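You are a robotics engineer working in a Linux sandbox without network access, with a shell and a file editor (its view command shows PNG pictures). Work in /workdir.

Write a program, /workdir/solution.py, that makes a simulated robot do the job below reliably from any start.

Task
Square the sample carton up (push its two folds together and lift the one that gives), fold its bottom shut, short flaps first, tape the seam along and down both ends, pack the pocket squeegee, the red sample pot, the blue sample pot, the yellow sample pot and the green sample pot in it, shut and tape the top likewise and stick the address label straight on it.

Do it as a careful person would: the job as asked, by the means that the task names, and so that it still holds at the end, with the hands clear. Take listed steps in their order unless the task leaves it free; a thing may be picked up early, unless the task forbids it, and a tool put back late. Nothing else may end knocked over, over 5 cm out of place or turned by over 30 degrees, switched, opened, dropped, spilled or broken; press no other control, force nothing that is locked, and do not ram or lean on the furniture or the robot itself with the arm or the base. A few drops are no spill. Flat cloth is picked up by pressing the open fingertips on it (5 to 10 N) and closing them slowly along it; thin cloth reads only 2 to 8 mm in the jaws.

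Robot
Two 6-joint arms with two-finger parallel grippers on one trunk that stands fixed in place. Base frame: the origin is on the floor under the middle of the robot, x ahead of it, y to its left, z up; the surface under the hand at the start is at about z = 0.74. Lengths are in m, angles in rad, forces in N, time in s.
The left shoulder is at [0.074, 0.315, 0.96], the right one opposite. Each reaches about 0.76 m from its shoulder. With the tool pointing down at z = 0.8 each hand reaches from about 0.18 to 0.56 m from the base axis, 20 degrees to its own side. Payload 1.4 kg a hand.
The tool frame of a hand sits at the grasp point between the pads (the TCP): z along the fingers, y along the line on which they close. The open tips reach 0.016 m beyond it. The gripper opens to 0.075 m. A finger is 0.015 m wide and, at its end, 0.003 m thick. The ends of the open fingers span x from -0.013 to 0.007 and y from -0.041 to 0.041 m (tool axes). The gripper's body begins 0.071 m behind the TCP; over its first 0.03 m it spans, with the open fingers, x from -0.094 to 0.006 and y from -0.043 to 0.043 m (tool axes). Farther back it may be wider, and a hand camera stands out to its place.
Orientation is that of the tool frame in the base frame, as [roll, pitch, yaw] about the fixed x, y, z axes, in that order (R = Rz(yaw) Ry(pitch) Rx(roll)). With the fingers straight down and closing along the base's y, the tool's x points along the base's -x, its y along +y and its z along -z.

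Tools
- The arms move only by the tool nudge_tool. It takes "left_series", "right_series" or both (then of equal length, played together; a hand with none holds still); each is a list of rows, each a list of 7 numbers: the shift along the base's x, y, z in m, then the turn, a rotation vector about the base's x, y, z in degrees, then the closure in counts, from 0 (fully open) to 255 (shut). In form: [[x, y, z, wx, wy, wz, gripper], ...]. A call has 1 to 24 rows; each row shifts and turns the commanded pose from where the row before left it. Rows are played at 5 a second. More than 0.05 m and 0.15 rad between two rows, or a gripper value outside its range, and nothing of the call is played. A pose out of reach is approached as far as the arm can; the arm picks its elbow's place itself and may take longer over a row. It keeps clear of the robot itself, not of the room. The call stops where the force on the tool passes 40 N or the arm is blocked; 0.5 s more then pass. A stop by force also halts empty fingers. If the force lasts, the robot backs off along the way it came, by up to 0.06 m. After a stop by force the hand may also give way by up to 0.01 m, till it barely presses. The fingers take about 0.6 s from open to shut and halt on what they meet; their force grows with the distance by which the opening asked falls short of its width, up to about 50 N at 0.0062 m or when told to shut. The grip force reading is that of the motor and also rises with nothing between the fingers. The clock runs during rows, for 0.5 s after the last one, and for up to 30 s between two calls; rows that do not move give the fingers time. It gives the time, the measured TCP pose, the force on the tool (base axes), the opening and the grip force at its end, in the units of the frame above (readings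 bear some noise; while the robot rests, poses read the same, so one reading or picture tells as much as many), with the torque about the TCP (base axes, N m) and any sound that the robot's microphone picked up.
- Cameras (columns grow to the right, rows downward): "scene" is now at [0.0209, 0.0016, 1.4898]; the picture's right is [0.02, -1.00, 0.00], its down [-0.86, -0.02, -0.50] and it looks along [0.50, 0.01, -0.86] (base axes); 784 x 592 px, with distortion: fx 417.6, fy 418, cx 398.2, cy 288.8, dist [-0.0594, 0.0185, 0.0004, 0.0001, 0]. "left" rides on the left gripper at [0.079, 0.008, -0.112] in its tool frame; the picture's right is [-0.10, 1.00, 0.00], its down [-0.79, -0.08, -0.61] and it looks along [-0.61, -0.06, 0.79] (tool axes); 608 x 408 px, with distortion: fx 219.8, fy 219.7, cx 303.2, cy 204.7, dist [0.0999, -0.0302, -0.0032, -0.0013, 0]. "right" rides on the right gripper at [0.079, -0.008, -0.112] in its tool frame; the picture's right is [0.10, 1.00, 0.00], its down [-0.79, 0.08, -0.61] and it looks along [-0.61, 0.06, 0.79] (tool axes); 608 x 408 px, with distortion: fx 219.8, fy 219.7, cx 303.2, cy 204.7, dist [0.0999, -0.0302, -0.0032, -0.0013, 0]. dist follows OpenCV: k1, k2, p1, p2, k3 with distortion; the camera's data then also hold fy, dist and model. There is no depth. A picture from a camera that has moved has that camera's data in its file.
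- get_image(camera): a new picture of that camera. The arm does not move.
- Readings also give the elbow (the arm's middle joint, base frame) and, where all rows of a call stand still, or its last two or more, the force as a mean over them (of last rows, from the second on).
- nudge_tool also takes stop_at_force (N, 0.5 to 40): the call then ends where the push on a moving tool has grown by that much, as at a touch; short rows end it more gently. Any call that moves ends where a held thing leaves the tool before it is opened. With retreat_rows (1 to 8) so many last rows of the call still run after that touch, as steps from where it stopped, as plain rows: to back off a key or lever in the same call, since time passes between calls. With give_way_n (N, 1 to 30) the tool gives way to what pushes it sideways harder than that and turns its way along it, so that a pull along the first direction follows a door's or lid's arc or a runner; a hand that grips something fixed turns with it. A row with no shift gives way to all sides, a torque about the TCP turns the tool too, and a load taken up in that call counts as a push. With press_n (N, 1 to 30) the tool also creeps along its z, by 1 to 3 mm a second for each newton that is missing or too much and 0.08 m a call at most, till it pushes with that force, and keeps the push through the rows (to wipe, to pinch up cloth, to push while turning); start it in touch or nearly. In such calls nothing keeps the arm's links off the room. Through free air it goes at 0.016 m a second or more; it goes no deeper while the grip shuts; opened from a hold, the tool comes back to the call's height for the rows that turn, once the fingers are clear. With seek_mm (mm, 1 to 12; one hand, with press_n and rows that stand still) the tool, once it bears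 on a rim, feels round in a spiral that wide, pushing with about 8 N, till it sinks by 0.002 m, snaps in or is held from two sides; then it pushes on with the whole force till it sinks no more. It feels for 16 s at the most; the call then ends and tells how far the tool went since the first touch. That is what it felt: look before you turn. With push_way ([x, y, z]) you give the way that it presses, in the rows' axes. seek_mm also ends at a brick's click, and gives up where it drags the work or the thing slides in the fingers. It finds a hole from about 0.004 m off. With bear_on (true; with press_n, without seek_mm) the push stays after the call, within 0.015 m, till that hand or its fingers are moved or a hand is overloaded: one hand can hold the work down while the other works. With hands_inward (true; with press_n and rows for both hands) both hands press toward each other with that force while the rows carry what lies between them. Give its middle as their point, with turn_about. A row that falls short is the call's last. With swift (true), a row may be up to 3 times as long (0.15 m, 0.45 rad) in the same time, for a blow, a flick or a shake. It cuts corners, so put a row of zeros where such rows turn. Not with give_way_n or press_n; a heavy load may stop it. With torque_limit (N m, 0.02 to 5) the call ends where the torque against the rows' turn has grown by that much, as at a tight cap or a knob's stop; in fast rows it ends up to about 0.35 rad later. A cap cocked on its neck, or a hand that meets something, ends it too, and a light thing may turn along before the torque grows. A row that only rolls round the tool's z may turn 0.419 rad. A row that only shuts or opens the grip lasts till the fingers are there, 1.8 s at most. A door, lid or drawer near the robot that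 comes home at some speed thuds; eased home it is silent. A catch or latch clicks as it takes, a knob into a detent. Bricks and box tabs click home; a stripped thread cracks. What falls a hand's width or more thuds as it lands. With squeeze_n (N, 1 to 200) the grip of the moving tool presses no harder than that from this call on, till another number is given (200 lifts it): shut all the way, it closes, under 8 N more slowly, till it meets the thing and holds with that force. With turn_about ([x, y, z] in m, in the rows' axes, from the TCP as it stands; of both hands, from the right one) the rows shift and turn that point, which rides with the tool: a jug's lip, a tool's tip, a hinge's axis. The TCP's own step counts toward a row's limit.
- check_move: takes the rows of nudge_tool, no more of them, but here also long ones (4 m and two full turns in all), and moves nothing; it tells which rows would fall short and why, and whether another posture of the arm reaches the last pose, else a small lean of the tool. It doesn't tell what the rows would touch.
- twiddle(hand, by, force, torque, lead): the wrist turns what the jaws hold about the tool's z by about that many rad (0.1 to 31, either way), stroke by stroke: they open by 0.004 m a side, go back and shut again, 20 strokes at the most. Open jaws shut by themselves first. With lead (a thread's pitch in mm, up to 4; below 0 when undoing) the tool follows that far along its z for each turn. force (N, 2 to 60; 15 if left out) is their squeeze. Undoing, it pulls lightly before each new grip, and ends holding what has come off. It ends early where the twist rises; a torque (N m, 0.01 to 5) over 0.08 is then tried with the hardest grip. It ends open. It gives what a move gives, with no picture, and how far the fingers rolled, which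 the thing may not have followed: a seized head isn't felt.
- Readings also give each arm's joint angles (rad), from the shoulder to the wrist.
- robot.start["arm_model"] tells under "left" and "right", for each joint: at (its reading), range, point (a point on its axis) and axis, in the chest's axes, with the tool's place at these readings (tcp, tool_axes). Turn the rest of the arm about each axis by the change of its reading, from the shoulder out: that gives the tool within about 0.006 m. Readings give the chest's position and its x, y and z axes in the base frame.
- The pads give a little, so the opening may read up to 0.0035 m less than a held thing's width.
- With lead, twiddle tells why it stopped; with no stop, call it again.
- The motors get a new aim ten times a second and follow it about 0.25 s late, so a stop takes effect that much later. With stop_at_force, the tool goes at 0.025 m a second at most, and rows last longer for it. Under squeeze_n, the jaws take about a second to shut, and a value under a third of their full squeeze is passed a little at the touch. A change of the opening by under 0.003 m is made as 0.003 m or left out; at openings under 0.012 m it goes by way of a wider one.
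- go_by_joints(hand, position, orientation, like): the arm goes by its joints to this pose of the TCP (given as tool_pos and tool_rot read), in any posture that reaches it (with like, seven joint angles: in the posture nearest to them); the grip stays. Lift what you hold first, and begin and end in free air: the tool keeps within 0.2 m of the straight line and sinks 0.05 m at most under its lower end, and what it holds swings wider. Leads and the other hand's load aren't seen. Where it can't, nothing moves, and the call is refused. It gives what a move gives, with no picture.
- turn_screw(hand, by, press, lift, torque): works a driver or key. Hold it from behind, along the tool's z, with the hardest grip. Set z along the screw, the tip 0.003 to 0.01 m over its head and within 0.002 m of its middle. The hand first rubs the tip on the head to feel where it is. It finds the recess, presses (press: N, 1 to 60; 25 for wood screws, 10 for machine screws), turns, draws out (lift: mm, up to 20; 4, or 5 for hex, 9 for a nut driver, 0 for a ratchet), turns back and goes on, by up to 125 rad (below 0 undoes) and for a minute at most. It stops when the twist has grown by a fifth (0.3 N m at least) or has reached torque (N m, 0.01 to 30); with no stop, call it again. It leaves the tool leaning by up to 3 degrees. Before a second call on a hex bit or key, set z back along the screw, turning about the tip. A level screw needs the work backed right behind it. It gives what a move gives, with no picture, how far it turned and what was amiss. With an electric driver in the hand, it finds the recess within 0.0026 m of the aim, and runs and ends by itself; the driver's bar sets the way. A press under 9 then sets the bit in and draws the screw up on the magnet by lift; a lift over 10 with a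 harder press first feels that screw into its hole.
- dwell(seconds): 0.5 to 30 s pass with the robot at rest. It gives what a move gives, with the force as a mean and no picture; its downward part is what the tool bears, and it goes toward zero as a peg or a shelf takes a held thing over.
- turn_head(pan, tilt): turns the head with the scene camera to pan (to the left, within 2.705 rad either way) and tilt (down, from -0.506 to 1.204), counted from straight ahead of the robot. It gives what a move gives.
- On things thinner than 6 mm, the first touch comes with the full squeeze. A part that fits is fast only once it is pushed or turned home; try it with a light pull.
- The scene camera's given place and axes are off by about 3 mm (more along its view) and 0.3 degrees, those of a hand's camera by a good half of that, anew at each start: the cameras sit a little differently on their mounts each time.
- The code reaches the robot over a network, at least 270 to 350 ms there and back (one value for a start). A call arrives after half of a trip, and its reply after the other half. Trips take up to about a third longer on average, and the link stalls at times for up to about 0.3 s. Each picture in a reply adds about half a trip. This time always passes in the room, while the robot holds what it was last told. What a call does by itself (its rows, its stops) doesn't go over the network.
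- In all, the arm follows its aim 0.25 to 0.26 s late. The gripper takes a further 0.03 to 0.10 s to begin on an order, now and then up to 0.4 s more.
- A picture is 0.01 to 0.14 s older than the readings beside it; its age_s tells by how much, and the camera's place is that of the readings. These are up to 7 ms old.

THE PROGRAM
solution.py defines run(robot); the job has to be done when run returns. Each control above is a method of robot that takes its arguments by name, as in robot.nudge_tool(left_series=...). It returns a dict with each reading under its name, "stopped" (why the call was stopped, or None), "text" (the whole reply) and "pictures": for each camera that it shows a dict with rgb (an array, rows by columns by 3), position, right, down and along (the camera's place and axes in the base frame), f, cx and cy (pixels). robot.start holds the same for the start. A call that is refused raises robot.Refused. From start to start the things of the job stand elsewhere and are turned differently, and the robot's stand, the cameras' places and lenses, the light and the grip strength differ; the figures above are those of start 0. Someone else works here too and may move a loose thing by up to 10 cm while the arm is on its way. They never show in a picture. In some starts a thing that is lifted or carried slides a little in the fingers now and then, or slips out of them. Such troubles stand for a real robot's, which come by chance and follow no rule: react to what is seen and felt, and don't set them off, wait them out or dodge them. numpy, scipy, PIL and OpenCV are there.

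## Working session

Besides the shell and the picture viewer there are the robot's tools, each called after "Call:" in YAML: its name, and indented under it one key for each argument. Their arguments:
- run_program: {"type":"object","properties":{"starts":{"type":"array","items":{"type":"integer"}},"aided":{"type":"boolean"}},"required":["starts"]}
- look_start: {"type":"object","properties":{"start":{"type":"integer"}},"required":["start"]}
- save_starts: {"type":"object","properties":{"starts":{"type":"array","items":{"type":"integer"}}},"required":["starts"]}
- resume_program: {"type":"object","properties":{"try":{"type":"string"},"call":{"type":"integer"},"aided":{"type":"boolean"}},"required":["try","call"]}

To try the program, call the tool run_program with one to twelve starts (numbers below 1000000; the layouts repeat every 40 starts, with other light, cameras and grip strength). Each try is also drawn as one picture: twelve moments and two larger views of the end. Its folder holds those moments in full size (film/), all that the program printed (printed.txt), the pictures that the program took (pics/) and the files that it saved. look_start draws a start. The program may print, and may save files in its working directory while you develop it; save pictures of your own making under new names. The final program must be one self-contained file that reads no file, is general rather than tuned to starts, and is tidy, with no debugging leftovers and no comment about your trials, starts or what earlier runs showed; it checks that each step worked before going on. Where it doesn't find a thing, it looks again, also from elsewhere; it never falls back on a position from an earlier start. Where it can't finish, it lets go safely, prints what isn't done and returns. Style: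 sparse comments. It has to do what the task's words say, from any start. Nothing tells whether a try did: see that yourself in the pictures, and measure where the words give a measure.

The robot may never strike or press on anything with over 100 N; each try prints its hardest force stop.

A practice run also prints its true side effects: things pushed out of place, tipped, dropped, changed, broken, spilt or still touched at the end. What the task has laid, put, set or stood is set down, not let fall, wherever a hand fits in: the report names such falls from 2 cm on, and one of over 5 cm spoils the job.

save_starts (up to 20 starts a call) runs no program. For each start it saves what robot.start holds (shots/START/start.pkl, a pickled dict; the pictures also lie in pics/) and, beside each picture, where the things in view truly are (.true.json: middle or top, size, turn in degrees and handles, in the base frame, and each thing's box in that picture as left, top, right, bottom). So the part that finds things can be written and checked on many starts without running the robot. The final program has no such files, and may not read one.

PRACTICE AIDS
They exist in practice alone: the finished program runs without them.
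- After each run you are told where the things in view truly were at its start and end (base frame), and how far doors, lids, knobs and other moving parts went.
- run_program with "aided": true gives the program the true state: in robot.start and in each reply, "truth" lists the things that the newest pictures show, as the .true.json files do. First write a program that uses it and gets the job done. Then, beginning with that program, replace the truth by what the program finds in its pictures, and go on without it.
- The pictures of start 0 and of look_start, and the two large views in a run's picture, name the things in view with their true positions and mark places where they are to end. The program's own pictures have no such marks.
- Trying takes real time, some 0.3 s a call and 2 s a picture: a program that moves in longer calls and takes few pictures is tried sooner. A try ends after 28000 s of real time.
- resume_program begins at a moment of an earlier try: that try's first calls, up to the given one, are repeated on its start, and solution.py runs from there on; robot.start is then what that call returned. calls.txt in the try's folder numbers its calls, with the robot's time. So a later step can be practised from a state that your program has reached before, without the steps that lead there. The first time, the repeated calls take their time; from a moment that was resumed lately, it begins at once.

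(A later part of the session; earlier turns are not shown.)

```bash
cd /workdir/dev; cat kin.py cam.py arms.py
```

```text
import re

import cv2
import numpy as np
from scipy.ndimage import map_coordinates
from scipy.optimize import least_squares
from scipy.spatial.distance import cdist
from scipy.spatial.transform import Rotation

PI = np.pi
X, Y, Z = np.eye(3)
SIDE = {'left': 1.0, 'right': -1.0}
OTHER = {'left': 'right', 'right': 'left'}
DOWN = np.diag([-1.0, 1.0, -1.0])
Q_MIN = np.array([-2.583, -1.536, 0.035, -1.536, 0.035, -2.059])
Q_MAX = np.array([3.019, 2.059, 3.054, 1.536, 3.107, 2.059])
WRIST_TO_TCP = np.array([0.044, 0.0, 0.1663])
SHOULDER_Z = 0.96


def vec(*a):
    return np.array(a, float)


def unit(v):
    v = np.asarray(v, float)
    return v / (np.linalg.norm(v) + 1e-12)


def cross(a, b):
    return vec(a[1] * b[2] - a[2] * b[1], a[2] * b[0] - a[0] * b[2], a[0] * b[1] - a[1] * b[0])


def expm(w):
    return cv2.Rodrigues(np.array(w, float))[0]


def rot(axis, deg):
    return expm(unit(axis) * np.radians(deg))


def logm(R):
    return Rotation.from_matrix(R).as_rotvec()


def frame(z, x):
    """Tool axes with the fingers along z and the camera's side towards x."""
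    z = unit(z)
    x = unit(np.asarray(x, float) - z * np.dot(x, z))
    return np.column_stack([x, cross(z, x), z])


def _rx(a):
    c, s = np.cos(a), np.sin(a)
    return np.array([[1, 0, 0], [0, c, -s], [0, s, c]])


def _ry(a):
    c, s = np.cos(a), np.sin(a)
    return np.array([[c, 0, s], [0, 1, 0], [-s, 0, c]])


def _rz(a):
    c, s = np.cos(a), np.sin(a)
    return np.array([[c, -s, 0], [s, c, 0], [0, 0, 1]])


def chain(hand, q):
    """TCP, tool axes, and a point and the axis of every joint."""
    s = SIDE[hand]
    p1 = vec(0.06, 0.3 * s, SHOULDER_Z)
    R1 = _rz(-s * q[0])
    p2 = p1 + R1 @ vec(0.02, 0, 0)
    R2 = R1 @ _ry(q[1])
    p3 = p2 + R2 @ vec(0, 0, 0.264)
    R3 = R2 @ _ry(q[2] - PI / 2)
    p4 = p3 + R3 @ vec(0.245, 0, 0.06)
    R4 = R3 @ _ry(q[3] - PI / 2)
    p5 = p4 + R4 @ vec(0, 0, -0.074)
    R5 = R4 @ _rx(s * (q[4] - PI / 2))
    R = R5 @ _rz(s * q[5]) @ DOWN
    points = np.array([p1, p2, p3, p4, p5, p5])
    axes = np.array([-s * Z, R1[:, 1], R1[:, 1], R1[:, 1], s * R4[:, 0], s * R5[:, 2]])
    return p5 + R @ WRIST_TO_TCP, R, points, axes


def ik(hand, p, R):
    """Joint angles for a pose, and a measure of the reach that is left (below 0: too far)."""
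    s = SIDE[hand]
    w = p - R @ WRIST_TO_TCP - vec(0.06, 0.3 * s, SHOULDER_Z)
    a1 = np.arctan2(w[1], w[0])
    M = _rz(-a1) @ R @ DOWN
    a5 = -np.arcsin(np.clip(M[1, 2], -1, 1))
    pitch = np.arctan2(M[0, 2], M[2, 2])
    a6 = np.arctan2(M[1, 0], M[1, 1])
    r = np.hypot(w[0], w[1]) - 0.02 + 0.074 * np.sin(pitch)
    h = w[2] + 0.074 * np.cos(pitch)
    upper, fore, bend = 0.264, np.hypot(0.245, 0.06), np.arctan2(0.245, 0.06)
    d = np.hypot(r, h)
    c = np.clip((d * d - upper ** 2 - fore ** 2) / (2 * upper * fore), -1, 1)
    e = np.arccos(c)
    q2 = np.arctan2(r, h) - np.arctan2(fore * np.sin(e), upper + fore * c)
    q3 = e - bend + PI / 2
    q = vec(-s * a1, q2, q3, pitch - q2 - q3 + PI, s * a5 + PI / 2, s * a6)
    return q, (upper + fore - d) * 10 + 0.1


class View:
    """A picture with its camera. R's columns are the picture's right, down and along."""

    def __init__(self, pic):
        self.rgb = np.ascontiguousarray(pic['rgb'])
        self.p = np.array(pic['position'], float)
        u, _, vt = np.linalg.svd(np.column_stack([pic['right'], pic['down'], pic['along']]))
        self.R = u @ vt
        self.K = np.array([[pic['f'], 0, pic['cx']], [0, pic.get('fy', pic['f']), pic['cy']], [0, 0, 1.0]])
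        self.dist = np.array(pic.get('dist', np.zeros(5)), float)
        self.h, self.w = self.rgb.shape[:2]
        self.free, self.slopes, self.backdrop = None, {}, None

    def project(self, pts):
        c = (np.asarray(pts, float) - self.p) @ self.R
        depth = np.maximum(c[..., 2], 1e-3)
        x, y = c[..., 0] / depth, c[..., 1] / depth
        k1, k2, p1, p2, k3 = self.dist
        r2 = np.minimum(x * x + y * y, 3.0)
        s = 1 + r2 * (k1 + r2 * (k2 + r2 * k3))
        u = x * s + 2 * p1 * x * y + p2 * (r2 + 2 * x * x)
        v = y * s + p1 * (r2 + 2 * y * y) + 2 * p2 * x * y
        return np.stack([self.K[0, 0] * u + self.K[0, 2], self.K[1, 1] * v + self.K[1, 2]], -1)

    def rays(self, px):
        px = np.asarray(px, float)
        n = cv2.undistortPointsIter(px.reshape(-1, 1, 2), self.K, self.dist, None, None, (3, 30, 1e-6)).reshape(-1, 2)
        return (np.c_[n, np.ones(len(n))] @ self.R.T).reshape(px.shape[:-1] + (3,))

    def on_plane(self, px, z):
        d = self.rays(px)
        return self.p + d * ((z - self.p[2]) / d[..., 2:3])

    def sample(self, pts, img=None):
        px = self.project(pts).astype(np.float32)
        return cv2.remap(self.rgb if img is None else img, px[..., 0], px[..., 1], cv2.INTER_LINEAR)


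class Trouble(Exception):
    """A step that could not be done."""


class Halted(Trouble):
    """A move that the robot cut short."""


def pressing(pose, force=(0, 0, 0), point=None):
    """A pose together with the force that the hand is to exert there at a point."""
    p, R = pose[:2]
    force = np.asarray(force, float)
    return p, R, np.r_[force, cross((p if point is None else point) - p, force)]


def blend(a, b, t):
    return a[0] + t * (b[0] - a[0]), expm(t * logm(b[1] @ a[1].T)) @ a[1], a[2] + t * (b[2] - a[2])


def shifted(pose, d):
    return (pose[0] + d, *pose[1:])


class Calibration:
    """How an arm truly stands: joint zeros, shift and turn of its foot, shift and turn of its camera."""
    SIGMA = np.r_[np.radians([0.6, 0.6, 1.0, 4.0, 3.0, 1.0]), [0.012] * 3, np.radians([0.4, 0.7, 0.3]),
                  [0.0017] * 3, np.radians([0.2] * 3)]

    def __init__(self, hand, x=None):
        self.hand = hand
        self.x = np.zeros(18) if x is None else x
        self.foot = vec(0.06, 0.3 * SIDE[hand], 0.92)
        self.tilt = expm(self.x[9:12])

    def true(self, p, R):
        p, R = chain(self.hand, ik(self.hand, p, R)[0] + self.x[:6])[:2]
        return self.foot + self.tilt @ (p - self.foot) + self.x[6:9], self.tilt @ R

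    def joints(self, p, R):
        q, margin = ik(self.hand, self.foot + self.tilt.T @ (p - self.x[6:9] - self.foot), self.tilt.T @ R)
        q = q - self.x[:6]
        return q, min(np.min(q - Q_MIN), np.min(Q_MAX - q), q[2] - 0.32, margin)

    def read(self, p, R):
        return chain(self.hand, self.joints(p, R)[0])[:2]

    def camera(self, reading, place, axes):
        p, R = self.true(*reading)
        to_true = R @ reading[1].T
        return p + to_true @ (place - reading[0]) + R @ self.x[12:15], R @ expm(self.x[15:18]) @ R.T @ to_true @ axes


class Body:
    """The two arms and the cameras, in true coordinates. Forces are made by bending the soft joints."""
    STIFFNESS = vec(80, 80, 70, 10, 11, 10)

    def __init__(self, robot):
        self.robot = robot
        self.last = robot.start
        self.cal = {h: Calibration(h) for h in SIDE}
        self.grip = {h: 0.0 for h in SIDE}
        self.load = {h: (0.0, np.zeros(3)) for h in SIDE}
        self.head, self.heard = np.zeros(6), ''
        self.sent, self.goal, self.trim, self.astray = {}, {}, {}, set()
        for h in SIDE:
            self.rebase(h, self.reading(h))

    def rebase(self, h, sent):
        self.sent[h], self.goal[h], self.trim[h] = sent, pressing(self.pose(h)), np.zeros(6)

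    def anchor(self, h):
        """Makes the robot's commanded pose known again; for a hand in free air."""
        p, R = self.reading(h)
        try:
            self.call('go_by_joints', hand=h, position=list(p), orientation=list(Rotation.from_matrix(R).as_euler('xyz')),
                      like=self.last[h + '_joint angles'])
        except self.robot.Refused:
            return
        self.rebase(h, (p, R))
        self.astray.discard(h)

    def call(self, name, **args):
        reply = getattr(self.robot, name)(**args)
        if 'left_tool_pos' in reply:
            self.last = reply
        self.heard += ' '.join(line for line in reply['text'].split('\n') if 'heard' in line)
        return reply

    def reading(self, h):
        return np.array(self.last[h + '_tool_pos']), Rotation.from_euler('xyz', self.last[h + '_tool_rot']).as_matrix()

    def pose(self, h):
        return self.cal[h].true(*self.reading(h))

    def aim(self, h):
        return self.goal[h][:2]

    def width(self, h):
        return self.last[h + '_gripper_width']

    def opening(self, h):
        return max(self.width(h) * (self.grip[h] == 255), 0.075 * (1 - self.grip[h] / 255))

    def margin(self, h, pose):
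        """How far, in rad, the joints stay from their limits, also when they are bent for a push."""
        q, margin = self.cal[h].joints(*pose[:2])
        if len(pose) > 2 and pose[2].any():
            q = q + self.bend(h, q, pose[2])
            margin = min(margin, np.min(q - Q_MIN) + 0.04, np.min(Q_MAX - q) + 0.04)
        return margin

    def look(self, camera='scene'):
        view = View(self.call('get_image', camera=camera)['pictures'][camera])
        view.name = camera
        view.given = view.p, view.R
        view.hands = {h: (*self.pose(h), self.width(h)) for h in SIDE}
        if camera == 'scene':
            view.p, view.R = view.p + view.R @ self.head[:3], view.R @ expm(self.head[3:])
        else:
            view.reading = self.reading(camera)
            view.p, view.R = self.cal[camera].camera(view.reading, *view.given)
        return view

    def bend(self, h, q, push):
        p, R, points, axes = chain(h, q)
        weight, centre = self.load[h]
        force, moment = push[:3] + weight * Z, push[3:] + cross(R @ centre, weight * Z)
        return (axes * (np.cross(p - points, force) + moment)).sum(1) / self.STIFFNESS

    def command(self, h, pose):
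        """The pose to ask for, so that the arm gets to this one under its load and its push."""
        q = self.cal[h].joints(*pose[:2])[0]
        q = q + self.bend(h, q, pose[2]) + self.trim[h]
        return chain(h, np.clip(q, Q_MIN + vec(0.06, 0.06, 0.27, 0.06, 0.06, 0.06), Q_MAX - 0.06))[:2]

    def move(self, left=None, right=None, step=0.04, turn=0.12, rest=0, **options):
        """Takes each hand through its poses; lists of equal length are played in step."""
        ways = {h: w if isinstance(w, list) else [w] for h, w in (('left', left), ('right', right)) if w is not None}
        legs = max(len(w) for w in ways.values())
        ways = {h: [self.goal[h]] + [s if len(s) > 2 else pressing(s) for s in w + [w[-1]] * (legs - len(w))]
                for h, w in ways.items()}
        stations = {h: [] for h in ways}
        for i in range(legs):
            n = 1
            for h, w in ways.items():
                (p0, R0), (p1, R1) = (stations[h] or [self.sent[h]])[-1], self.command(h, w[i + 1])
                n = max(n, int(np.ceil(max(np.linalg.norm(p1 - p0) / step, np.linalg.norm(logm(R1 @ R0.T)) / turn) - 0.01)))
            for h, w in ways.items():
                stations[h] += [self.command(h, blend(w[i], w[i + 1], (k + 1) / n)) for k in range(n)]
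        for h, w in ways.items():
            stations[h] += [stations[h][-1]] * rest
            self.goal[h] = w[-1]
        self.play(stations, **options)

    def through(self, stations, **options):
        self.move(**{h: [s[h] for s in stations] for h in stations[0]}, **options)

    def wait(self, seconds):
        count = int(np.ceil(seconds / 30))
        for _ in range(count):
            self.call('dwell', seconds=max(0.5, seconds / count))

    def rows(self, h, way):
        """The rows that lead through commanded poses, and the pose after each."""
        rows, poses, (p, R) = [], [], self.sent[h]
        for p1, R1 in way:
            d, w = p1 - p, logm(R1 @ R.T)
            cut = min(1.0, 0.049 / (np.linalg.norm(d) + 1e-9), 0.148 / (np.linalg.norm(w) + 1e-9))
            rows.append([round(float(v), 6) for v in (*(d * cut), *np.degrees(w * cut), self.grip[h])])
            p, R = p + d * cut, expm(w * cut) @ R
            poses.append((p, R))
        return rows, poses

    def play(self, stations, **options):
        done, lost, total = 0, 0.0, len(next(iter(stations.values())))
        size = int(np.ceil(total / np.ceil(total / 24)))
        while done < total:
            parts = {h: self.rows(h, way[done:done + size]) for h, way in stations.items()}
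            reply = self.call('nudge_tool', **{h + '_series': rows for h, (rows, _) in parts.items()}, **options)
            short = re.findall(r'(\w+) hand out of reach.*?\(row (\d+).*?short by ([\d.]+) m and ([\d.]+) rad', reply['text'])
            count = min([size, total - done] + [int(row) for _, row, _, _ in short])
            done += count
            lost += sum(float(shift) + 0.1 * float(turn) + 0.001 for _, _, shift, turn in short)
            self.sent.update({h: poses[count - 1] for h, (_, poses) in parts.items()})
            strayed = list(stations) if reply['stopped'] else [h for h, *_ in short]
            self.astray.update(SIDE if reply['stopped'] else strayed)
            if reply['stopped'] or lost > 0.013:
                for h in stations:
                    self.rebase(h, self.reading(h) if h in strayed else self.sent[h])
                raise Halted('an arm was stopped' if reply['stopped'] else 'a pose is out of reach')

    def settle(self, *hands, tries=2, within=0.0015):
        """Trims the command until the readings meet the goal; for hands that touch nothing."""
        for _ in range(tries):
            off = {}
            for h in hands:
                (p, R), (p1, R1) = self.aim(h), self.pose(h)
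                if np.linalg.norm(p - p1) > within or np.linalg.norm(logm(R @ R1.T)) > 10 * within:
                    error = self.cal[h].joints(p, R)[0] - self.cal[h].joints(p1, R1)[0]
                    self.trim[h] = self.trim[h] + np.clip(error, -0.5 / self.STIFFNESS - 0.01, 0.5 / self.STIFFNESS + 0.01)
                    off[h] = self.goal[h]
            if not off:
                return
            self.move(**off)

    def correct(self, h, limit, yielding):
        """Bends the joints further by what they lag; a yielding hand may lag along its push."""
        (p, R, push), now = self.goal[h], self.pose(h)
        if yielding and np.linalg.norm(push[:3]) > 0.1:
            n = unit(push[:3])
            lever = np.cross(push[:3], push[3:]) / (push[:3] @ push[:3])
            p = p + n * (n @ (now[0] + now[1] @ R.T @ lever - p - lever))
        q = self.cal[h].joints(p, R)[0]
        trim = self.trim[h] + 0.8 * (q - self.cal[h].joints(*now)[0])
        self.trim[h] = trim * min(1.0, limit / (np.linalg.norm(self.extra(h, trim)) + 1e-9))

    def extra(self, h, trim=None):
        """The force at the TCP that a trim of the joints amounts to."""
        p, _, points, axes = chain(h, self.cal[h].joints(*self.aim(h))[0])
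        weight = 1 / np.sqrt(self.STIFFNESS)
        torque = self.STIFFNESS * (self.trim[h] if trim is None else trim)
        return np.linalg.lstsq(np.cross(axes, p - points) * weight[:, None], torque * weight, rcond=None)[0]

    def follow(self, poses, limit=15, yielding=(), **options):
        """Goes through poses (by hand) one at a time and makes up for the lag after each."""
        for pose in poses:
            self.move(**pose, **options)
            for h in pose:
                self.correct(h, limit, h in yielding)

    def relax(self, *hands):
        for h in hands:
            self.trim[h] = np.zeros(6)

    def let_up(self, *hands):
        """Takes the push off the hands where they stand."""
        self.relax(*hands)
        self.move(**{h: self.pose(h) for h in hands}, step=0.012)

    def jaws(self, rows=4, left=None, right=None, **options):
        """Sets the openings, in m."""
        hands = {h: w for h, w in (('left', left), ('right', right)) if w is not None}
        for h, w in hands.items():
            self.grip[h] = float(np.clip(round(255 * (1 - w / 0.075)), 0, 255))
        self.play({h: [self.sent[h]] * rows for h in hands}, **options)
```

```bash
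cd /workdir/dev; cat pack.py room.py
```

```text
PINCH = vec(-0.003, 0, 0.008)
FLOOR = 0.008
# The hand's pitch in taking each thing, and its stations along the carton's floor: along, across, turn, roll, pitch.
# The hand just fits between the flaps. The red pot sweeps the squeegee to the left end.
SLOTS = {'squeegee': (7, [(0.016, 0, 10, 8, 11)]),
         'red': (6, [(0.06, 0, 0, 0, 30), (0.045, 0, 0, 0, 21), (0.03, 0, 0, 0, 12), (0.011, 0, 0, 0, 3), (0.013, 0.034, 0, 16, 4)]),
         'blue': (6, [(0.058, -0.008, 0, 0, 30), (0.045, -0.022, 0, -8, 21), (0.03, -0.036, 0, -17, 13), (0.011, -0.036, 0, -16, 4)]),
         'yellow': (42, [(0.072, 0.004, 0, 0, 44), (0.076, 0.04, 12, 14, 45)]),
         'green': (42, [(0.074, -0.022, -8, -10, 45)])}
LABEL = Shape([((0, 0, 0.1063), (0.057, 0.038, 0.0003))])


def tilted(turn, roll, pitch):
    return rot(Z, turn) @ rot(X, roll) @ rot(Y, -pitch) @ DOWN


def aligned(name, x, turn):
    """The thing's place with the turn that it takes on between jaws of that turn."""
    return vec(x[0], x[1], turn if name in POTS else turn + (x[2] - turn + 90) // 180 * 180)


def gripping(name, x, turn, roll, pitch):
    o, C = standing_at(x)
    R = tilted(turn, roll, pitch)
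    if name in POTS:
        return o + 0.037 * Z - R @ PINCH, R
    ahead = C[:, 0] * np.sign(C[:, 0] @ rot(Z, turn)[:, 0])
    return o + 0.033 * ahead + (0.016 + 0.03 * abs(R[2, 1])) * Z - R @ PINCH, R


def beads_of(name, x):
    return carried(POT_BEADS if name in POTS else SQUEEGEE_BEADS, *standing_at(x))


class Job(Folder):
    """Packs and labels the carton."""

    def plan_grip(self, name, x, pitch):
        """The hand's turn, roll and pitch for a thing, as near to that pitch as there is room, and that room."""
        room = self.room.judge('left', [name], 0.068)

        def worth(d):
            askew = abs(aligned(name, x, d[0])[2] - x[2]) % 360 if name not in POTS else 0.0
            askew = min(askew, 360 - askew)
            return (min(room(gripping(name, x, *d)), 0.006) - 0.00002 * (abs(d[2] - pitch) + askew + 3 * abs(d[1]))
                    - 0.0005 * (max(0, abs(d[2] - pitch) - 12) / 8 + max(0, askew - 20) + max(0, abs(d[1]) - 15)))
        turns = range(-110, 111, 20) if name in POTS else (x[2] + 90) % 180 - 90 + vec(-180, 0, 180)
        radial = heading(-homeward('left', x))
        starts = sorted(((t, 0, p) for t in turns for p in (pitch, pitch + 12, 30)), key=lambda d: 1e-6 * abs(d[0] - radial) - worth(d))
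        best = max((climb(worth, d, (15, 5, 8), 90, 0.0059) for d in starts[:2]), key=worth)
        return best, room(gripping(name, x, *best))

    def pick(self, name, pitch):
        """Lifts a thing with the left hand. Gives the hand's angles, or nothing if the thing did not come along."""
        body, plans = self.body, []

        def grasp(x):
            plans.append(self.plan_grip(name, x, pitch)[0])
            return gripping(name, x, *plans[-1])
        pose = self.hover('left', name, grasp, 0.068)
        body.jaws(left=0, rows=7, squeeze_n=14)
        x = aligned(name, self.things.pop(name)[1], plans[-1][0])
        self.room.held['left'] = held_by(pose, beads_of(name, x))
        self.in_hand, self.upright = (name, plans[-1]), pose[1].T @ rot(Z, x[2])
        self.rise(0.08, 'left', skip=['tray'])
        return plans[-1] if self.has_hold() else None

    def has_hold(self):
        if 0.044 < self.body.width('left') < 0.062:
            return True
        self.in_hand, self.room.held['left'] = None, NOTHING
        return False

    def release(self, opening):
        self.body.jaws(left=opening)
        self.in_hand, self.room.held['left'] = None, NOTHING

    def bring_near(self, name, angles, pitch):
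        """Sets the held thing down where the hand can take it anew at that pitch."""
        room, load, spots = self.room.judge('left', width=0.068), self.room.held['left'], []
        blocks = Blocks(self.room.blocks())
        for reach in np.arange(0.28, 0.5, 0.025):
            for turn in range(-50, 61, 6):
                x = vec(*vec(0.06, 0.3) + reach * rot(Z, turn)[:2, 0], turn)
                gaps = blocks.clearance(beads_of(name, x)) - 0.01, 0.3 * (x[0] - self.room.edge - 0.05)
                if min(gaps) > 0:
                    spots.append((min(*gaps, room(gripping(name, x, turn, *angles[1:])), room(gripping(name, x, turn, 0, pitch)), 0.015) - 0.00002 * abs(turn), x))
        if not spots:
            raise Trouble(f'no free place to take the {name} anew')
        x = max(spots, key=lambda spot: spot[0])[1]
        pose = shifted(gripping(name, x, x[2], *angles[1:]), -0.003 * Z)
        ways = self.ways_up({'left': pose}, 0.085)
        self.room.travel(left=ways['left'][-1])
        if self.has_hold():
            self.descend({'left': ways['left'][1:]})
            self.body.move(left=pose, step=0.008)
            self.things[name] = SHAPES[name], vec(*(pose[0] + pose[1] @ load[:, :3].mean(0))[:2], heading((pose[1] @ self.upright)[:, 0]))
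            self.release(0.068)
            self.rise(0.08, 'left', skip=[name])
            return True
        return False

    def floor_stations(self, name, x):
        o, C = standing_at(x)
        poses = []
        for along, across, *angles in SLOTS[name][1]:
            R = C @ tilted(*angles)
            balls = carried(self.room.held['left'], np.zeros(3), R)
            p = o + C @ vec(along, across, 0) - R @ PINCH
            poses.append((vec(p[0], p[1], TABLE + FLOOR - (balls[:, 2] - balls[:, 3]).min()), R))
        return poses

    def way_out(self, x, pose):
        """Poses that lead up out of the carton: straight past the things in it, then as the flaps leave room."""
        room = self.room.judge('left', ['carton'], 0.062, self.room.held['left'], WELL.blocks(x[:3]))
        return [pose, shifted(pose, 0.025 * Z)] + way_up(room, shifted(pose, 0.05 * Z), 0.14, PINCH, 0.02)

    def lower_in(self, name):
        """Brings the held thing down to the carton's floor. Gives its stations there, or nothing if the way is blocked."""
        body = self.body
        floor = self.floor_stations(name, self.carton)
        way = self.way_out(self.carton, shifted(floor[0], 0.004 * Z))
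        self.room.travel(left=way[-1])
        if not self.has_hold() or not self.in_place():
            return None
        body.settle('left')
        for k in (5, 3, 2, 1, 0):
            body.move(left=way[k:][-2::-1] if k == 5 else way[k:k + 1], step=0.012)
            if body.pose('left')[0][2] - way[k][0][2] > 0.011 or not self.has_hold():
                body.relax('left')
                body.move(left=way[k + 1:], step=0.025)
                return None
            if k > 1:
                body.settle('left', tries=1)
        return floor

    def put_in(self, name):
        body = self.body
        for _ in range(4):
            floor = self.lower_in(name)
            if floor:
                body.move(left=[shifted(pose, 0.003 * Z) for pose in floor] + floor[-1:], step=0.006, turn=0.05, rest=2)
                self.release(0.062)
                body.move(left=self.way_out(self.carton, floor[-1])[1:], step=0.02)
                self.packed.append(name)
                body.look('left')
            self.park('left')
            self.see_carton()
            if floor or not self.has_hold():
                return bool(floor)
        raise Trouble(f'the {name} does not go into the carton')

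    def packing_room(self, x):
        o, C = standing_at(x)
        poses = [touch(o + C @ vec(s, w, height), C @ tilted(0, 470 * w, pitch))
                 for s, w, height, pitch in ((0.016, 0, 0.012, 11), (0.012, 0, 0.1, 3), (0.013, 0.034, 0.09, 4), (0.013, -0.034, 0.09, 4), (0.08, 0, 0.03, 45))]
        return self.room.spare([{'left': pose} for pose in poses])

    def spread(self):
        """Bends the short flaps outward, so that the hand does not land on their edges."""
        body = self.body

        def station(x, angle, moment=0.0):
            return {h: inside_short_flap(h, self.rim(x), angle, moment) for h in SIDE}
        body.jaws(left=0, right=0, rows=1)
        x = self.begin(lambda x: station(x, 14), 0.05, lambda x: self.room.spare([station(x, a) for a in (14, -55)]), (0.39, -0.05, -85))
        body.through([station(x, a, np.interp(-a, (-5, 0, 30, 55), (0, 0.08, 0.2, 0.25))) for a in np.linspace(5, -55, 7)], step=0.012)
        body.wait(6)
        body.through([station(x, a, moment) for a, moment in ((-45, 0.15), (-30, 0.05), (-15, 0), (0, 0))], step=0.012)
        self.expect(short=-25)
        if self.finish(0.05, short=16)[[5, 7]].max() > -8:
            raise Trouble('the top flaps do not stay open')

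    def pack(self, name):
        pitch = SLOTS[name][0]
        if name not in self.things:
            self.search('left', name)
        self.arrange(self.packing_room, (0.38, -0.025, -76))
        for _ in range(6):
            angles = self.pick(name, pitch)
            if angles is None:
                self.search('left', name)
            elif abs(angles[2] - pitch) > 11 or abs(angles[1]) > 8:
                if not self.bring_near(name, angles, pitch):
                    self.search('left', name)
            elif self.put_in(name):
                return self.body.jaws(left=0, rows=1, squeeze_n=200)
            else:
                self.search('left', name)
        raise Trouble(f'the {name} could not be packed')

    def label_grip(self, x, more=()):
        """The room for the hand at the label's end, and its dip and turn."""
        o, C = standing_at(x)
        room = self.room.judge('right', ['feeder', 'carton'], 0.03, more=[FEEDER.blocks(x)[0], *more])
        options = [(min(0.008, *(room(pinching(o + 0.075 * Z - back * C[:, 1], C[:, 1], dip, turn)) for back in (0.043, 0.088)))
                    - 0.00005 * (abs(dip - 28) + abs(turn - 9)), dip, turn) for dip in (28, 36, 44) for turn in (9, 0, 22, -12)]
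        return max(options)

    def label_place(self, x):
        c, u, w = self.top(x)
        return c - 0.034 * w, u

    def labelling_room(self, x):
        middle, u = self.label_place(x)
        o, C = standing_at(self.things['feeder'][1])
        _, dip, turn = self.grip_for_label
        hand = np.concatenate(arm_beads('right', pinching(o + 0.075 * Z - 0.07 * C[:, 1], C[:, 1], dip, turn), 0.03))
        stations = [{'right': laying(middle, -u, 0.075, turn)}, {'right': shifted(laying(middle, -u, 0.008, turn), 0.03 * u)},
                    {h: on_label(h, middle, u, 0.05, 5) for h in SIDE}]
        return min(self.room.spare(stations, (0.045, 0.045)), Blocks(Carton(270).blocks(x)).clearance(hand) - 0.01)

    def peel(self):
        body = self.body
        for _ in range(3):
            self.search('right', 'feeder')
            o, C = standing_at(self.things['feeder'][1])
            _, dip, turn = self.label_grip(self.things['feeder'][1], Carton(270).blocks(self.carton))
            along, end = C[:, 1], o + 0.075 * Z - 0.043 * C[:, 1]
            body.jaws(right=0.04, rows=1)
            ways = self.ways_up({'right': pinching(end - 0.03 * along, along, dip, turn)}, 0.08)
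            self.room.travel(right=ways['right'][-1])
            self.descend(ways)
            body.move(right=pinching(end, along, dip, turn), step=0.01)
            body.settle('right')
            body.jaws(right=0)
            body.move(right=[pinching(end - back * along + up * Z, along, dip, turn) for back, up in ((0.012, 0.003), (0.03, 0.012), (0.045, 0.04), (0.045, 0.08))], step=0.006)
            body.move(right=pinching(end - 0.045 * along + 0.16 * Z, along, 30, turn), step=0.015)
            if self.holds_label():
                return turn
        raise Trouble('the label could not be peeled off')

    def holds_label(self):
        self.body.look('right')
        return True

    def label(self):
        body = self.body
        self.grip_for_label = self.label_grip(self.things['feeder'][1])
        self.arrange(self.labelling_room, (0.41, -0.06, -90))
        turn = self.peel()
        self.room.held['right'] = held_by(pinching(np.zeros(3), X, 25, turn), np.concatenate([beads((0.02, y, -0.01), (0.075, y, -0.062), 0.012, 4) for y in (-0.03, 0, 0.03)]))

        def over(x):
            middle, u = self.label_place(x)
            return {'right': laying(middle, -u, 0.08, turn)}
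        middle, u = self.label_place(self.begin(over, 0.04))
        self.look()
        body.move(right=[laying(middle, -u, height, turn) for height in (0.062, 0.045, 0.025, 0.008)], step=0.006)
        self.room.held['right'] = NOTHING
        body.jaws(left=0.045, rows=1)
        self.room.travel(left=on_label('left', middle, u, 0.02, 0, 0.07))
        body.move(left=on_label('left', middle, u, 0.02, 0, 0.015))
        body.settle('left')
        body.follow([{'left': on_label('left', middle, u, 0.02, force)} for force in (2, 5)], limit=4, yielding=['left'], step=0.008)
        body.jaws(right=0.012)
        body.move(right=[shifted(laying(middle, -u, 0.01, turn), 0.03 * u), shifted(laying(middle, -u, 0.05, turn), 0.035 * u)], step=0.008)
        body.jaws(right=0.045, rows=1)
        body.move(right=[on_label('right', middle, u, 0.03, 0, 0.06), on_label('right', middle, u, 0.012, 0, 0.02)], step=0.025)
        body.settle('right')
        body.follow([{'left': on_label('left', middle, u, 0.02, 5), 'right': on_label('right', middle, u, 0.012, 5)}] +
                    [{h: on_label(h, middle, u, along, 5) for h in SIDE} for along in (0.025, 0.038, 0.052)], limit=4, yielding=SIDE, step=0.008)
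        body.let_up(*SIDE)
        self.finish(0.06)

    def lay_down(self):
        if self.in_hand and self.has_hold():
            self.bring_near(*self.in_hand, SLOTS[self.in_hand[0]][0])
        if self.body.load['right'][0]:
            self.return_gun()

    def let_go(self):
        """Takes the hands off the work and lays down what they hold."""
        busy = [h for h in SIDE if self.body.pose(h)[0][2] < PARK[h][0][2] - 0.02 or self.body.goal[h][2].any()]
        for action in [lambda: self.body.let_up(*busy), lambda: self.rise(0.08, *busy)] * bool(busy) + [self.lay_down, self.park, self.park]:
            try:
                action()
            except (Trouble, self.body.robot.Refused):
                continue

    def attempt(self, step):
        """Does a step, if need be once more from where the things then stand."""
        for tries_left in (2, 1, 0):
            try:
                if tries_left < 2 and self.seen:
                    self.see_afresh()
                return step()
            except (Trouble, self.body.robot.Refused):
                self.let_go()
                if not tries_left:
                    raise

    def steps(self):
        closing = [('fold the short {} flaps', self.fold_short), ('fold the long {} flaps', self.fold_long), ('tape the {}', self.tape)]
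        return ([('look round', self.take_stock), ('square the carton', self.square_up), ('turn it bottom up', lambda: self.roll_to(90))]
                + [(text.format('bottom'), step) for text, step in closing] + [('stand it upright', lambda: self.roll_to(270)), ('open its top', self.spread)]
                + [(f'pack the {name}' + ' pot' * (name in POTS), lambda name=name: self.pack(name)) for name in SLOTS]
                + [(text.format('top'), step) for text, step in closing] + [('stick the label on', self.label)])


def run(robot):
    job = Job(robot)
    steps = job.steps()
    for i, (_, step) in enumerate(steps):
        try:
            job.attempt(step)
        except (Trouble, robot.Refused) as trouble:
            print(f'Stopped, as {trouble}. Not done:', '; '.join(text for text, _ in steps[i:]))
            return


def beads(a, b, radius, count):
    return np.c_[np.linspace(a, b, count), np.full(count, radius)]


def finger_beads():
    z = np.linspace(0.0145, -0.068, 9)
    thick = np.interp(z, (-0.05, -0.012, 0.016), (0.022, 0.006, 0.003))
    back = np.interp(z, (-0.068, -0.038, -0.009, 0.016), (-0.075, -0.056, -0.033, -0.013))
    return np.concatenate([beads((0.007 - t / 2, t / 2, z), (x + t / 2, t / 2, z), t / 2, 4) for z, t, x in zip(z, thick, back)])


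FINGER = finger_beads()
PALM = np.concatenate([beads((-0.009, y, -0.086), (-0.079, y, -0.086), 0.016, 4) for y in (-0.028, 0, 0.028)] + [
    beads((-0.044, 0, -0.115), (-0.044, 0, -0.166), 0.032, 3), beads((-0.01, 0, -0.135), (0.07, 0, -0.122), 0.007, 6), [(0.083, 0, -0.117, 0.019)]])
FOREARM = np.c_[np.linspace((0, 0, 0.01), (0.225, 0, 0.06), 8), (0.066, 0.07, 0.07, 0.068, 0.062, 0.054, 0.046, 0.04)]
NOTHING = np.zeros((0, 4))
TIP = vec(-0.003, 0, 0.016)


def carried(balls, p, R):
    return np.c_[p + balls[:, :3] @ R.T, balls[:, 3]]


def arm_beads(h, pose, width=0.0, load=NOTHING):
    """Balls (x, y, z, radius) that cover the load and the fingers, and those that cover the rest of the arm."""
    finger = FINGER + vec(0, width / 2, 0, 0)
    q = ik(h, *pose[:2])[0]
    _, _, P, axes = chain(h, q)
    wrist = P[4] + np.outer((0, 0.5, 0, 0), P[3] - P[4]) + np.outer((0, 0, 0.037, 0.075), SIDE[h] * axes[4])
    links = np.r_[np.c_[np.r_[wrist, P[1] + np.outer((0.55, 0.75), P[2] - P[1])], np.full(6, 0.04)],
                  carried(FOREARM, P[2], _rz(-SIDE[h] * q[0]) @ _ry(q[1] + q[2] - PI / 2))]
    return carried(np.r_[load, finger, finger * vec(1, -1, 1, 1)], *pose[:2]), np.r_[carried(PALM, *pose[:2]), links]


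class Blocks:
    """Boxes (middle, axes, half sizes, rounding about their z) to keep clear of."""

    def __init__(self, blocks):
        self.middle, self.R, self.half, self.rounding = map(np.array, zip(*blocks))

    def clearance(self, balls):
        d, r = abs((balls[:, :3] - self.middle[:, None]) @ self.R) - self.half[:, None], self.rounding[:, None]

        def outside(a, b):
            return np.hypot(np.maximum(a, 0), np.maximum(b, 0)) + np.minimum(np.maximum(a, b), 0)
        return (outside(outside(d[..., 0] + r, d[..., 1] + r) - r, d[..., 2]) - balls[:, 3]).min()


def between(a, b):
    return (cdist(a[:, :3], b[:, :3]) - a[:, None, 3] - b[None, :, 3]).min()


def standing_at(x):
    return vec(x[0], x[1], TABLE), rot(Z, x[2])


class Room:
    """What stands where, and how the arms get about in between."""

    def __init__(self, body):
        self.body, self.things, self.known, self.edge = body, {}, {}, 0.0
        self.held = {h: NOTHING for h in SIDE}
        self.fixed = [(vec(0.02, 0, 0.77), np.eye(3), vec(0.148, 0.43, 0.102), 0.0), (vec(0, 0, 1.2), np.eye(3), vec(0.05, 0.05, 0.32), 0.05)]
        self.trunk = Blocks(self.fixed)

    def add_poster(self, ends):
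        u = unit(vec(*ends[1] - ends[0], 0))
        R = frame(rot(u, 15) @ Z, u)
        self.fixed.append((vec(*ends.mean(0), TABLE) + R @ vec(0, -0.02, 0.14), R, vec(max(np.linalg.norm(ends[1] - ends[0]) / 2, 0.21), 0.02, 0.145), 0.0))

    def solids(self, skip=()):
        for name, (shape, x) in self.things.items():
            if self.known.get(name, (None,))[0] is not x:
                self.known[name] = x, shape.blocks(x)
        return [block for name in self.things if name not in skip for block in self.known[name][1]]

    def blocks(self, skip=()):
        return self.fixed + self.solids(skip)

    def judge(self, h, skip=(), width=0.0, load=NOTHING, more=(), apart=False):
        """A function that tells how much room, in m, a pose leaves; 0.1 rad to a joint's limit counts as 0.01 m."""
        blocks = Blocks(self.blocks(skip) + list(more))
        other = OTHER[h]
        beside = np.concatenate(arm_beads(other, self.body.pose(other), self.body.width(other), self.held[other]))

        def room(pose):
            tips, arm = arm_beads(h, pose, width, load)
            balls = np.r_[tips, arm]
            return min(0.1 * self.body.margin(h, pose), blocks.clearance(balls), (arm[:, 2] - arm[:, 3]).min() - TABLE,
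                       between(balls, beside) if apart else 1.0)
        return room

    def spare(self, stations, widths=(0.0, 0.0), loads=(NOTHING, NOTHING)):
        """The least room that the left and the right hand have, beside the carton, at these stations."""
        blocks, least = Blocks(self.blocks(['carton'])), 1.0
        for station in stations:
            arms = []
            for h, pose in station.items():
                tips, arm = arm_beads(h, pose, widths[h == 'right'], loads[h == 'right'])
                arms.append(np.r_[tips, arm])
                least = min(least, 0.1 * self.body.margin(h, pose), blocks.clearance(arms[-1]), (arm[:, 2] - arm[:, 3]).min() - TABLE)
                if len(pose) > 2 and self.trunk.clearance(arm) < 0.02 + 0.004 * np.linalg.norm(pose[2][:3]):
                    least = min(least, self.trunk.clearance(arm_beads(h, self.body.command(h, pose))[1]) + 0.008)
            if len(arms) == 2:
                least = min(least, between(*arms) + 0.004)
        return least

    def route(self, h, goal):
        """Poses through free air to the goal, straight in the joints or by a detour."""
        cal, width = self.body.cal[h], max(self.body.width(h), self.body.opening(h))
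        room = self.judge(h, width=width, load=self.held[h], apart=True, more=[(vec(0.6, 0, TABLE - 0.1), np.eye(3), vec(1, 1, 0.1), 0.0)])
        ends = self.body.aim(h), goal
        q0, q1 = (np.clip(cal.joints(*pose[:2])[0], Q_MIN + 0.07, Q_MAX - 0.07) for pose in ends)
        tight = [room(pose) for pose in ends]
        rng, detours = np.random.default_rng(0), []
        for _ in range(150):
            shares = np.sort(rng.uniform(0, 1, rng.integers(1, 3))).round(rng.integers(0, 2))
            raised = vec(0, -0.25, -0.1, 0.1, 0, 0) + vec(0.25, 0.2, 0.25, 0.35, 0.25, 0.2) * rng.normal(size=(len(shares), 6))
            detours.append([q0, *np.clip(q0 + shares[:, None] * (q1 - q0) + raised * rng.uniform(0.3, 1.5), Q_MIN + vec(0.25, 0.25, 0.6, 0.25, 0.25, 0.25), Q_MAX - 0.25), q1])
        best = -1.0, None
        for way in [[q0, q1]] + sorted(detours, key=lambda w: np.linalg.norm(np.diff(w, axis=0), axis=1).sum()):
            stations = np.concatenate([np.linspace(a, b, int(abs(b - a).max() / 0.085) + 2)[1:] for a, b in zip(way, way[1:])])
            worst = 1.0
            for q in rng.permutation(stations):
                need = min(0.015, *(t + 0.02 * np.linalg.norm(q - e) for t, e in zip(tight, (q0, q1))))
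                worst = min(worst, room(cal.true(*chain(h, q)[:2])) - need)
                if worst < best[0]:
                    break
            if worst > best[0]:
                best = worst, stations
            if worst > -0.003:
                break
        return [cal.true(*chain(h, q)[:2]) for q in best[1][:-1]] + [goal], best[0]

    def travel(self, **goals):
        """Takes the hands through free air, together if their ways stay apart."""
        self.body.relax(*goals)
        for h in self.body.astray & set(goals):
            self.body.anchor(h)
        ways = {h: self.route(h, goal) for h, goal in goals.items()}
        if len(ways) == 2:
            n = max(len(way) for way, _ in ways.values())
            even = {h: way + way[-1:] * (n - len(way)) for h, (way, _) in ways.items()}
            gaps = [between(*(np.concatenate(arm_beads(h, even[h][k], self.body.width(h), self.held[h])) for h in SIDE)) for k in range(n)]
            if min(gaps) > min(0.03, gaps[0] - 0.003, gaps[-1] - 0.003) and min(spare for _, spare in ways.values()) > -0.01:
                return self.body.move(**even, step=0.049, turn=0.148)
            for h in sorted(ways, key=lambda h: -ways[h][1]):
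                self.travel(**{h: goals[h]})
        else:
            self.body.move(**{h: way for h, (way, _) in ways.items()}, step=0.049, turn=0.148)


def climb(worth, start, scale, rounds=150, enough=np.inf):
    """The numbers near start that are worth the most."""
    rng, best = np.random.default_rng(0), vec(*start)
    most = worth(best)
    for size in np.geomspace(1.0, 0.06, rounds):
        if most > enough:
            break
        trial = best + size * vec(*scale) * rng.normal(size=len(best)) * (rng.random(len(best)) < 0.75)
        value = worth(trial)
        if value > most:
            best, most = trial, value
    return best


def eased(room, pose, pivot, shift=0.0, enough=0.012):
    """The pose, turned about a point of the tool and shifted sideways as little as gives it enough room."""
    point = pose[0] + pose[1] @ pivot

    def bent(d):
        R = expm(0.15 * d[:3]) @ pose[1]
        return point + shift * vec(d[3], d[4], 0) - R @ pivot, R
    return bent(climb(lambda d: min(room(bent(d)), enough) - 0.0006 * np.linalg.norm(d), np.zeros(5), np.ones(5), 130, enough - 1e-4))


def way_up(room, pose, height, pivot=TIP, step=0.028):
    """Poses that lead up from this one, bent as far as the reach and the things around ask."""
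    way, count = [pose[:2]], int(np.ceil(height / step))
    for k in range(count):
        way.append(eased(room, shifted(way[-1], height / count * Z), pivot, 0.005, min(0.014, room(pose) + 0.003 * (k + 1))))
    return way
```

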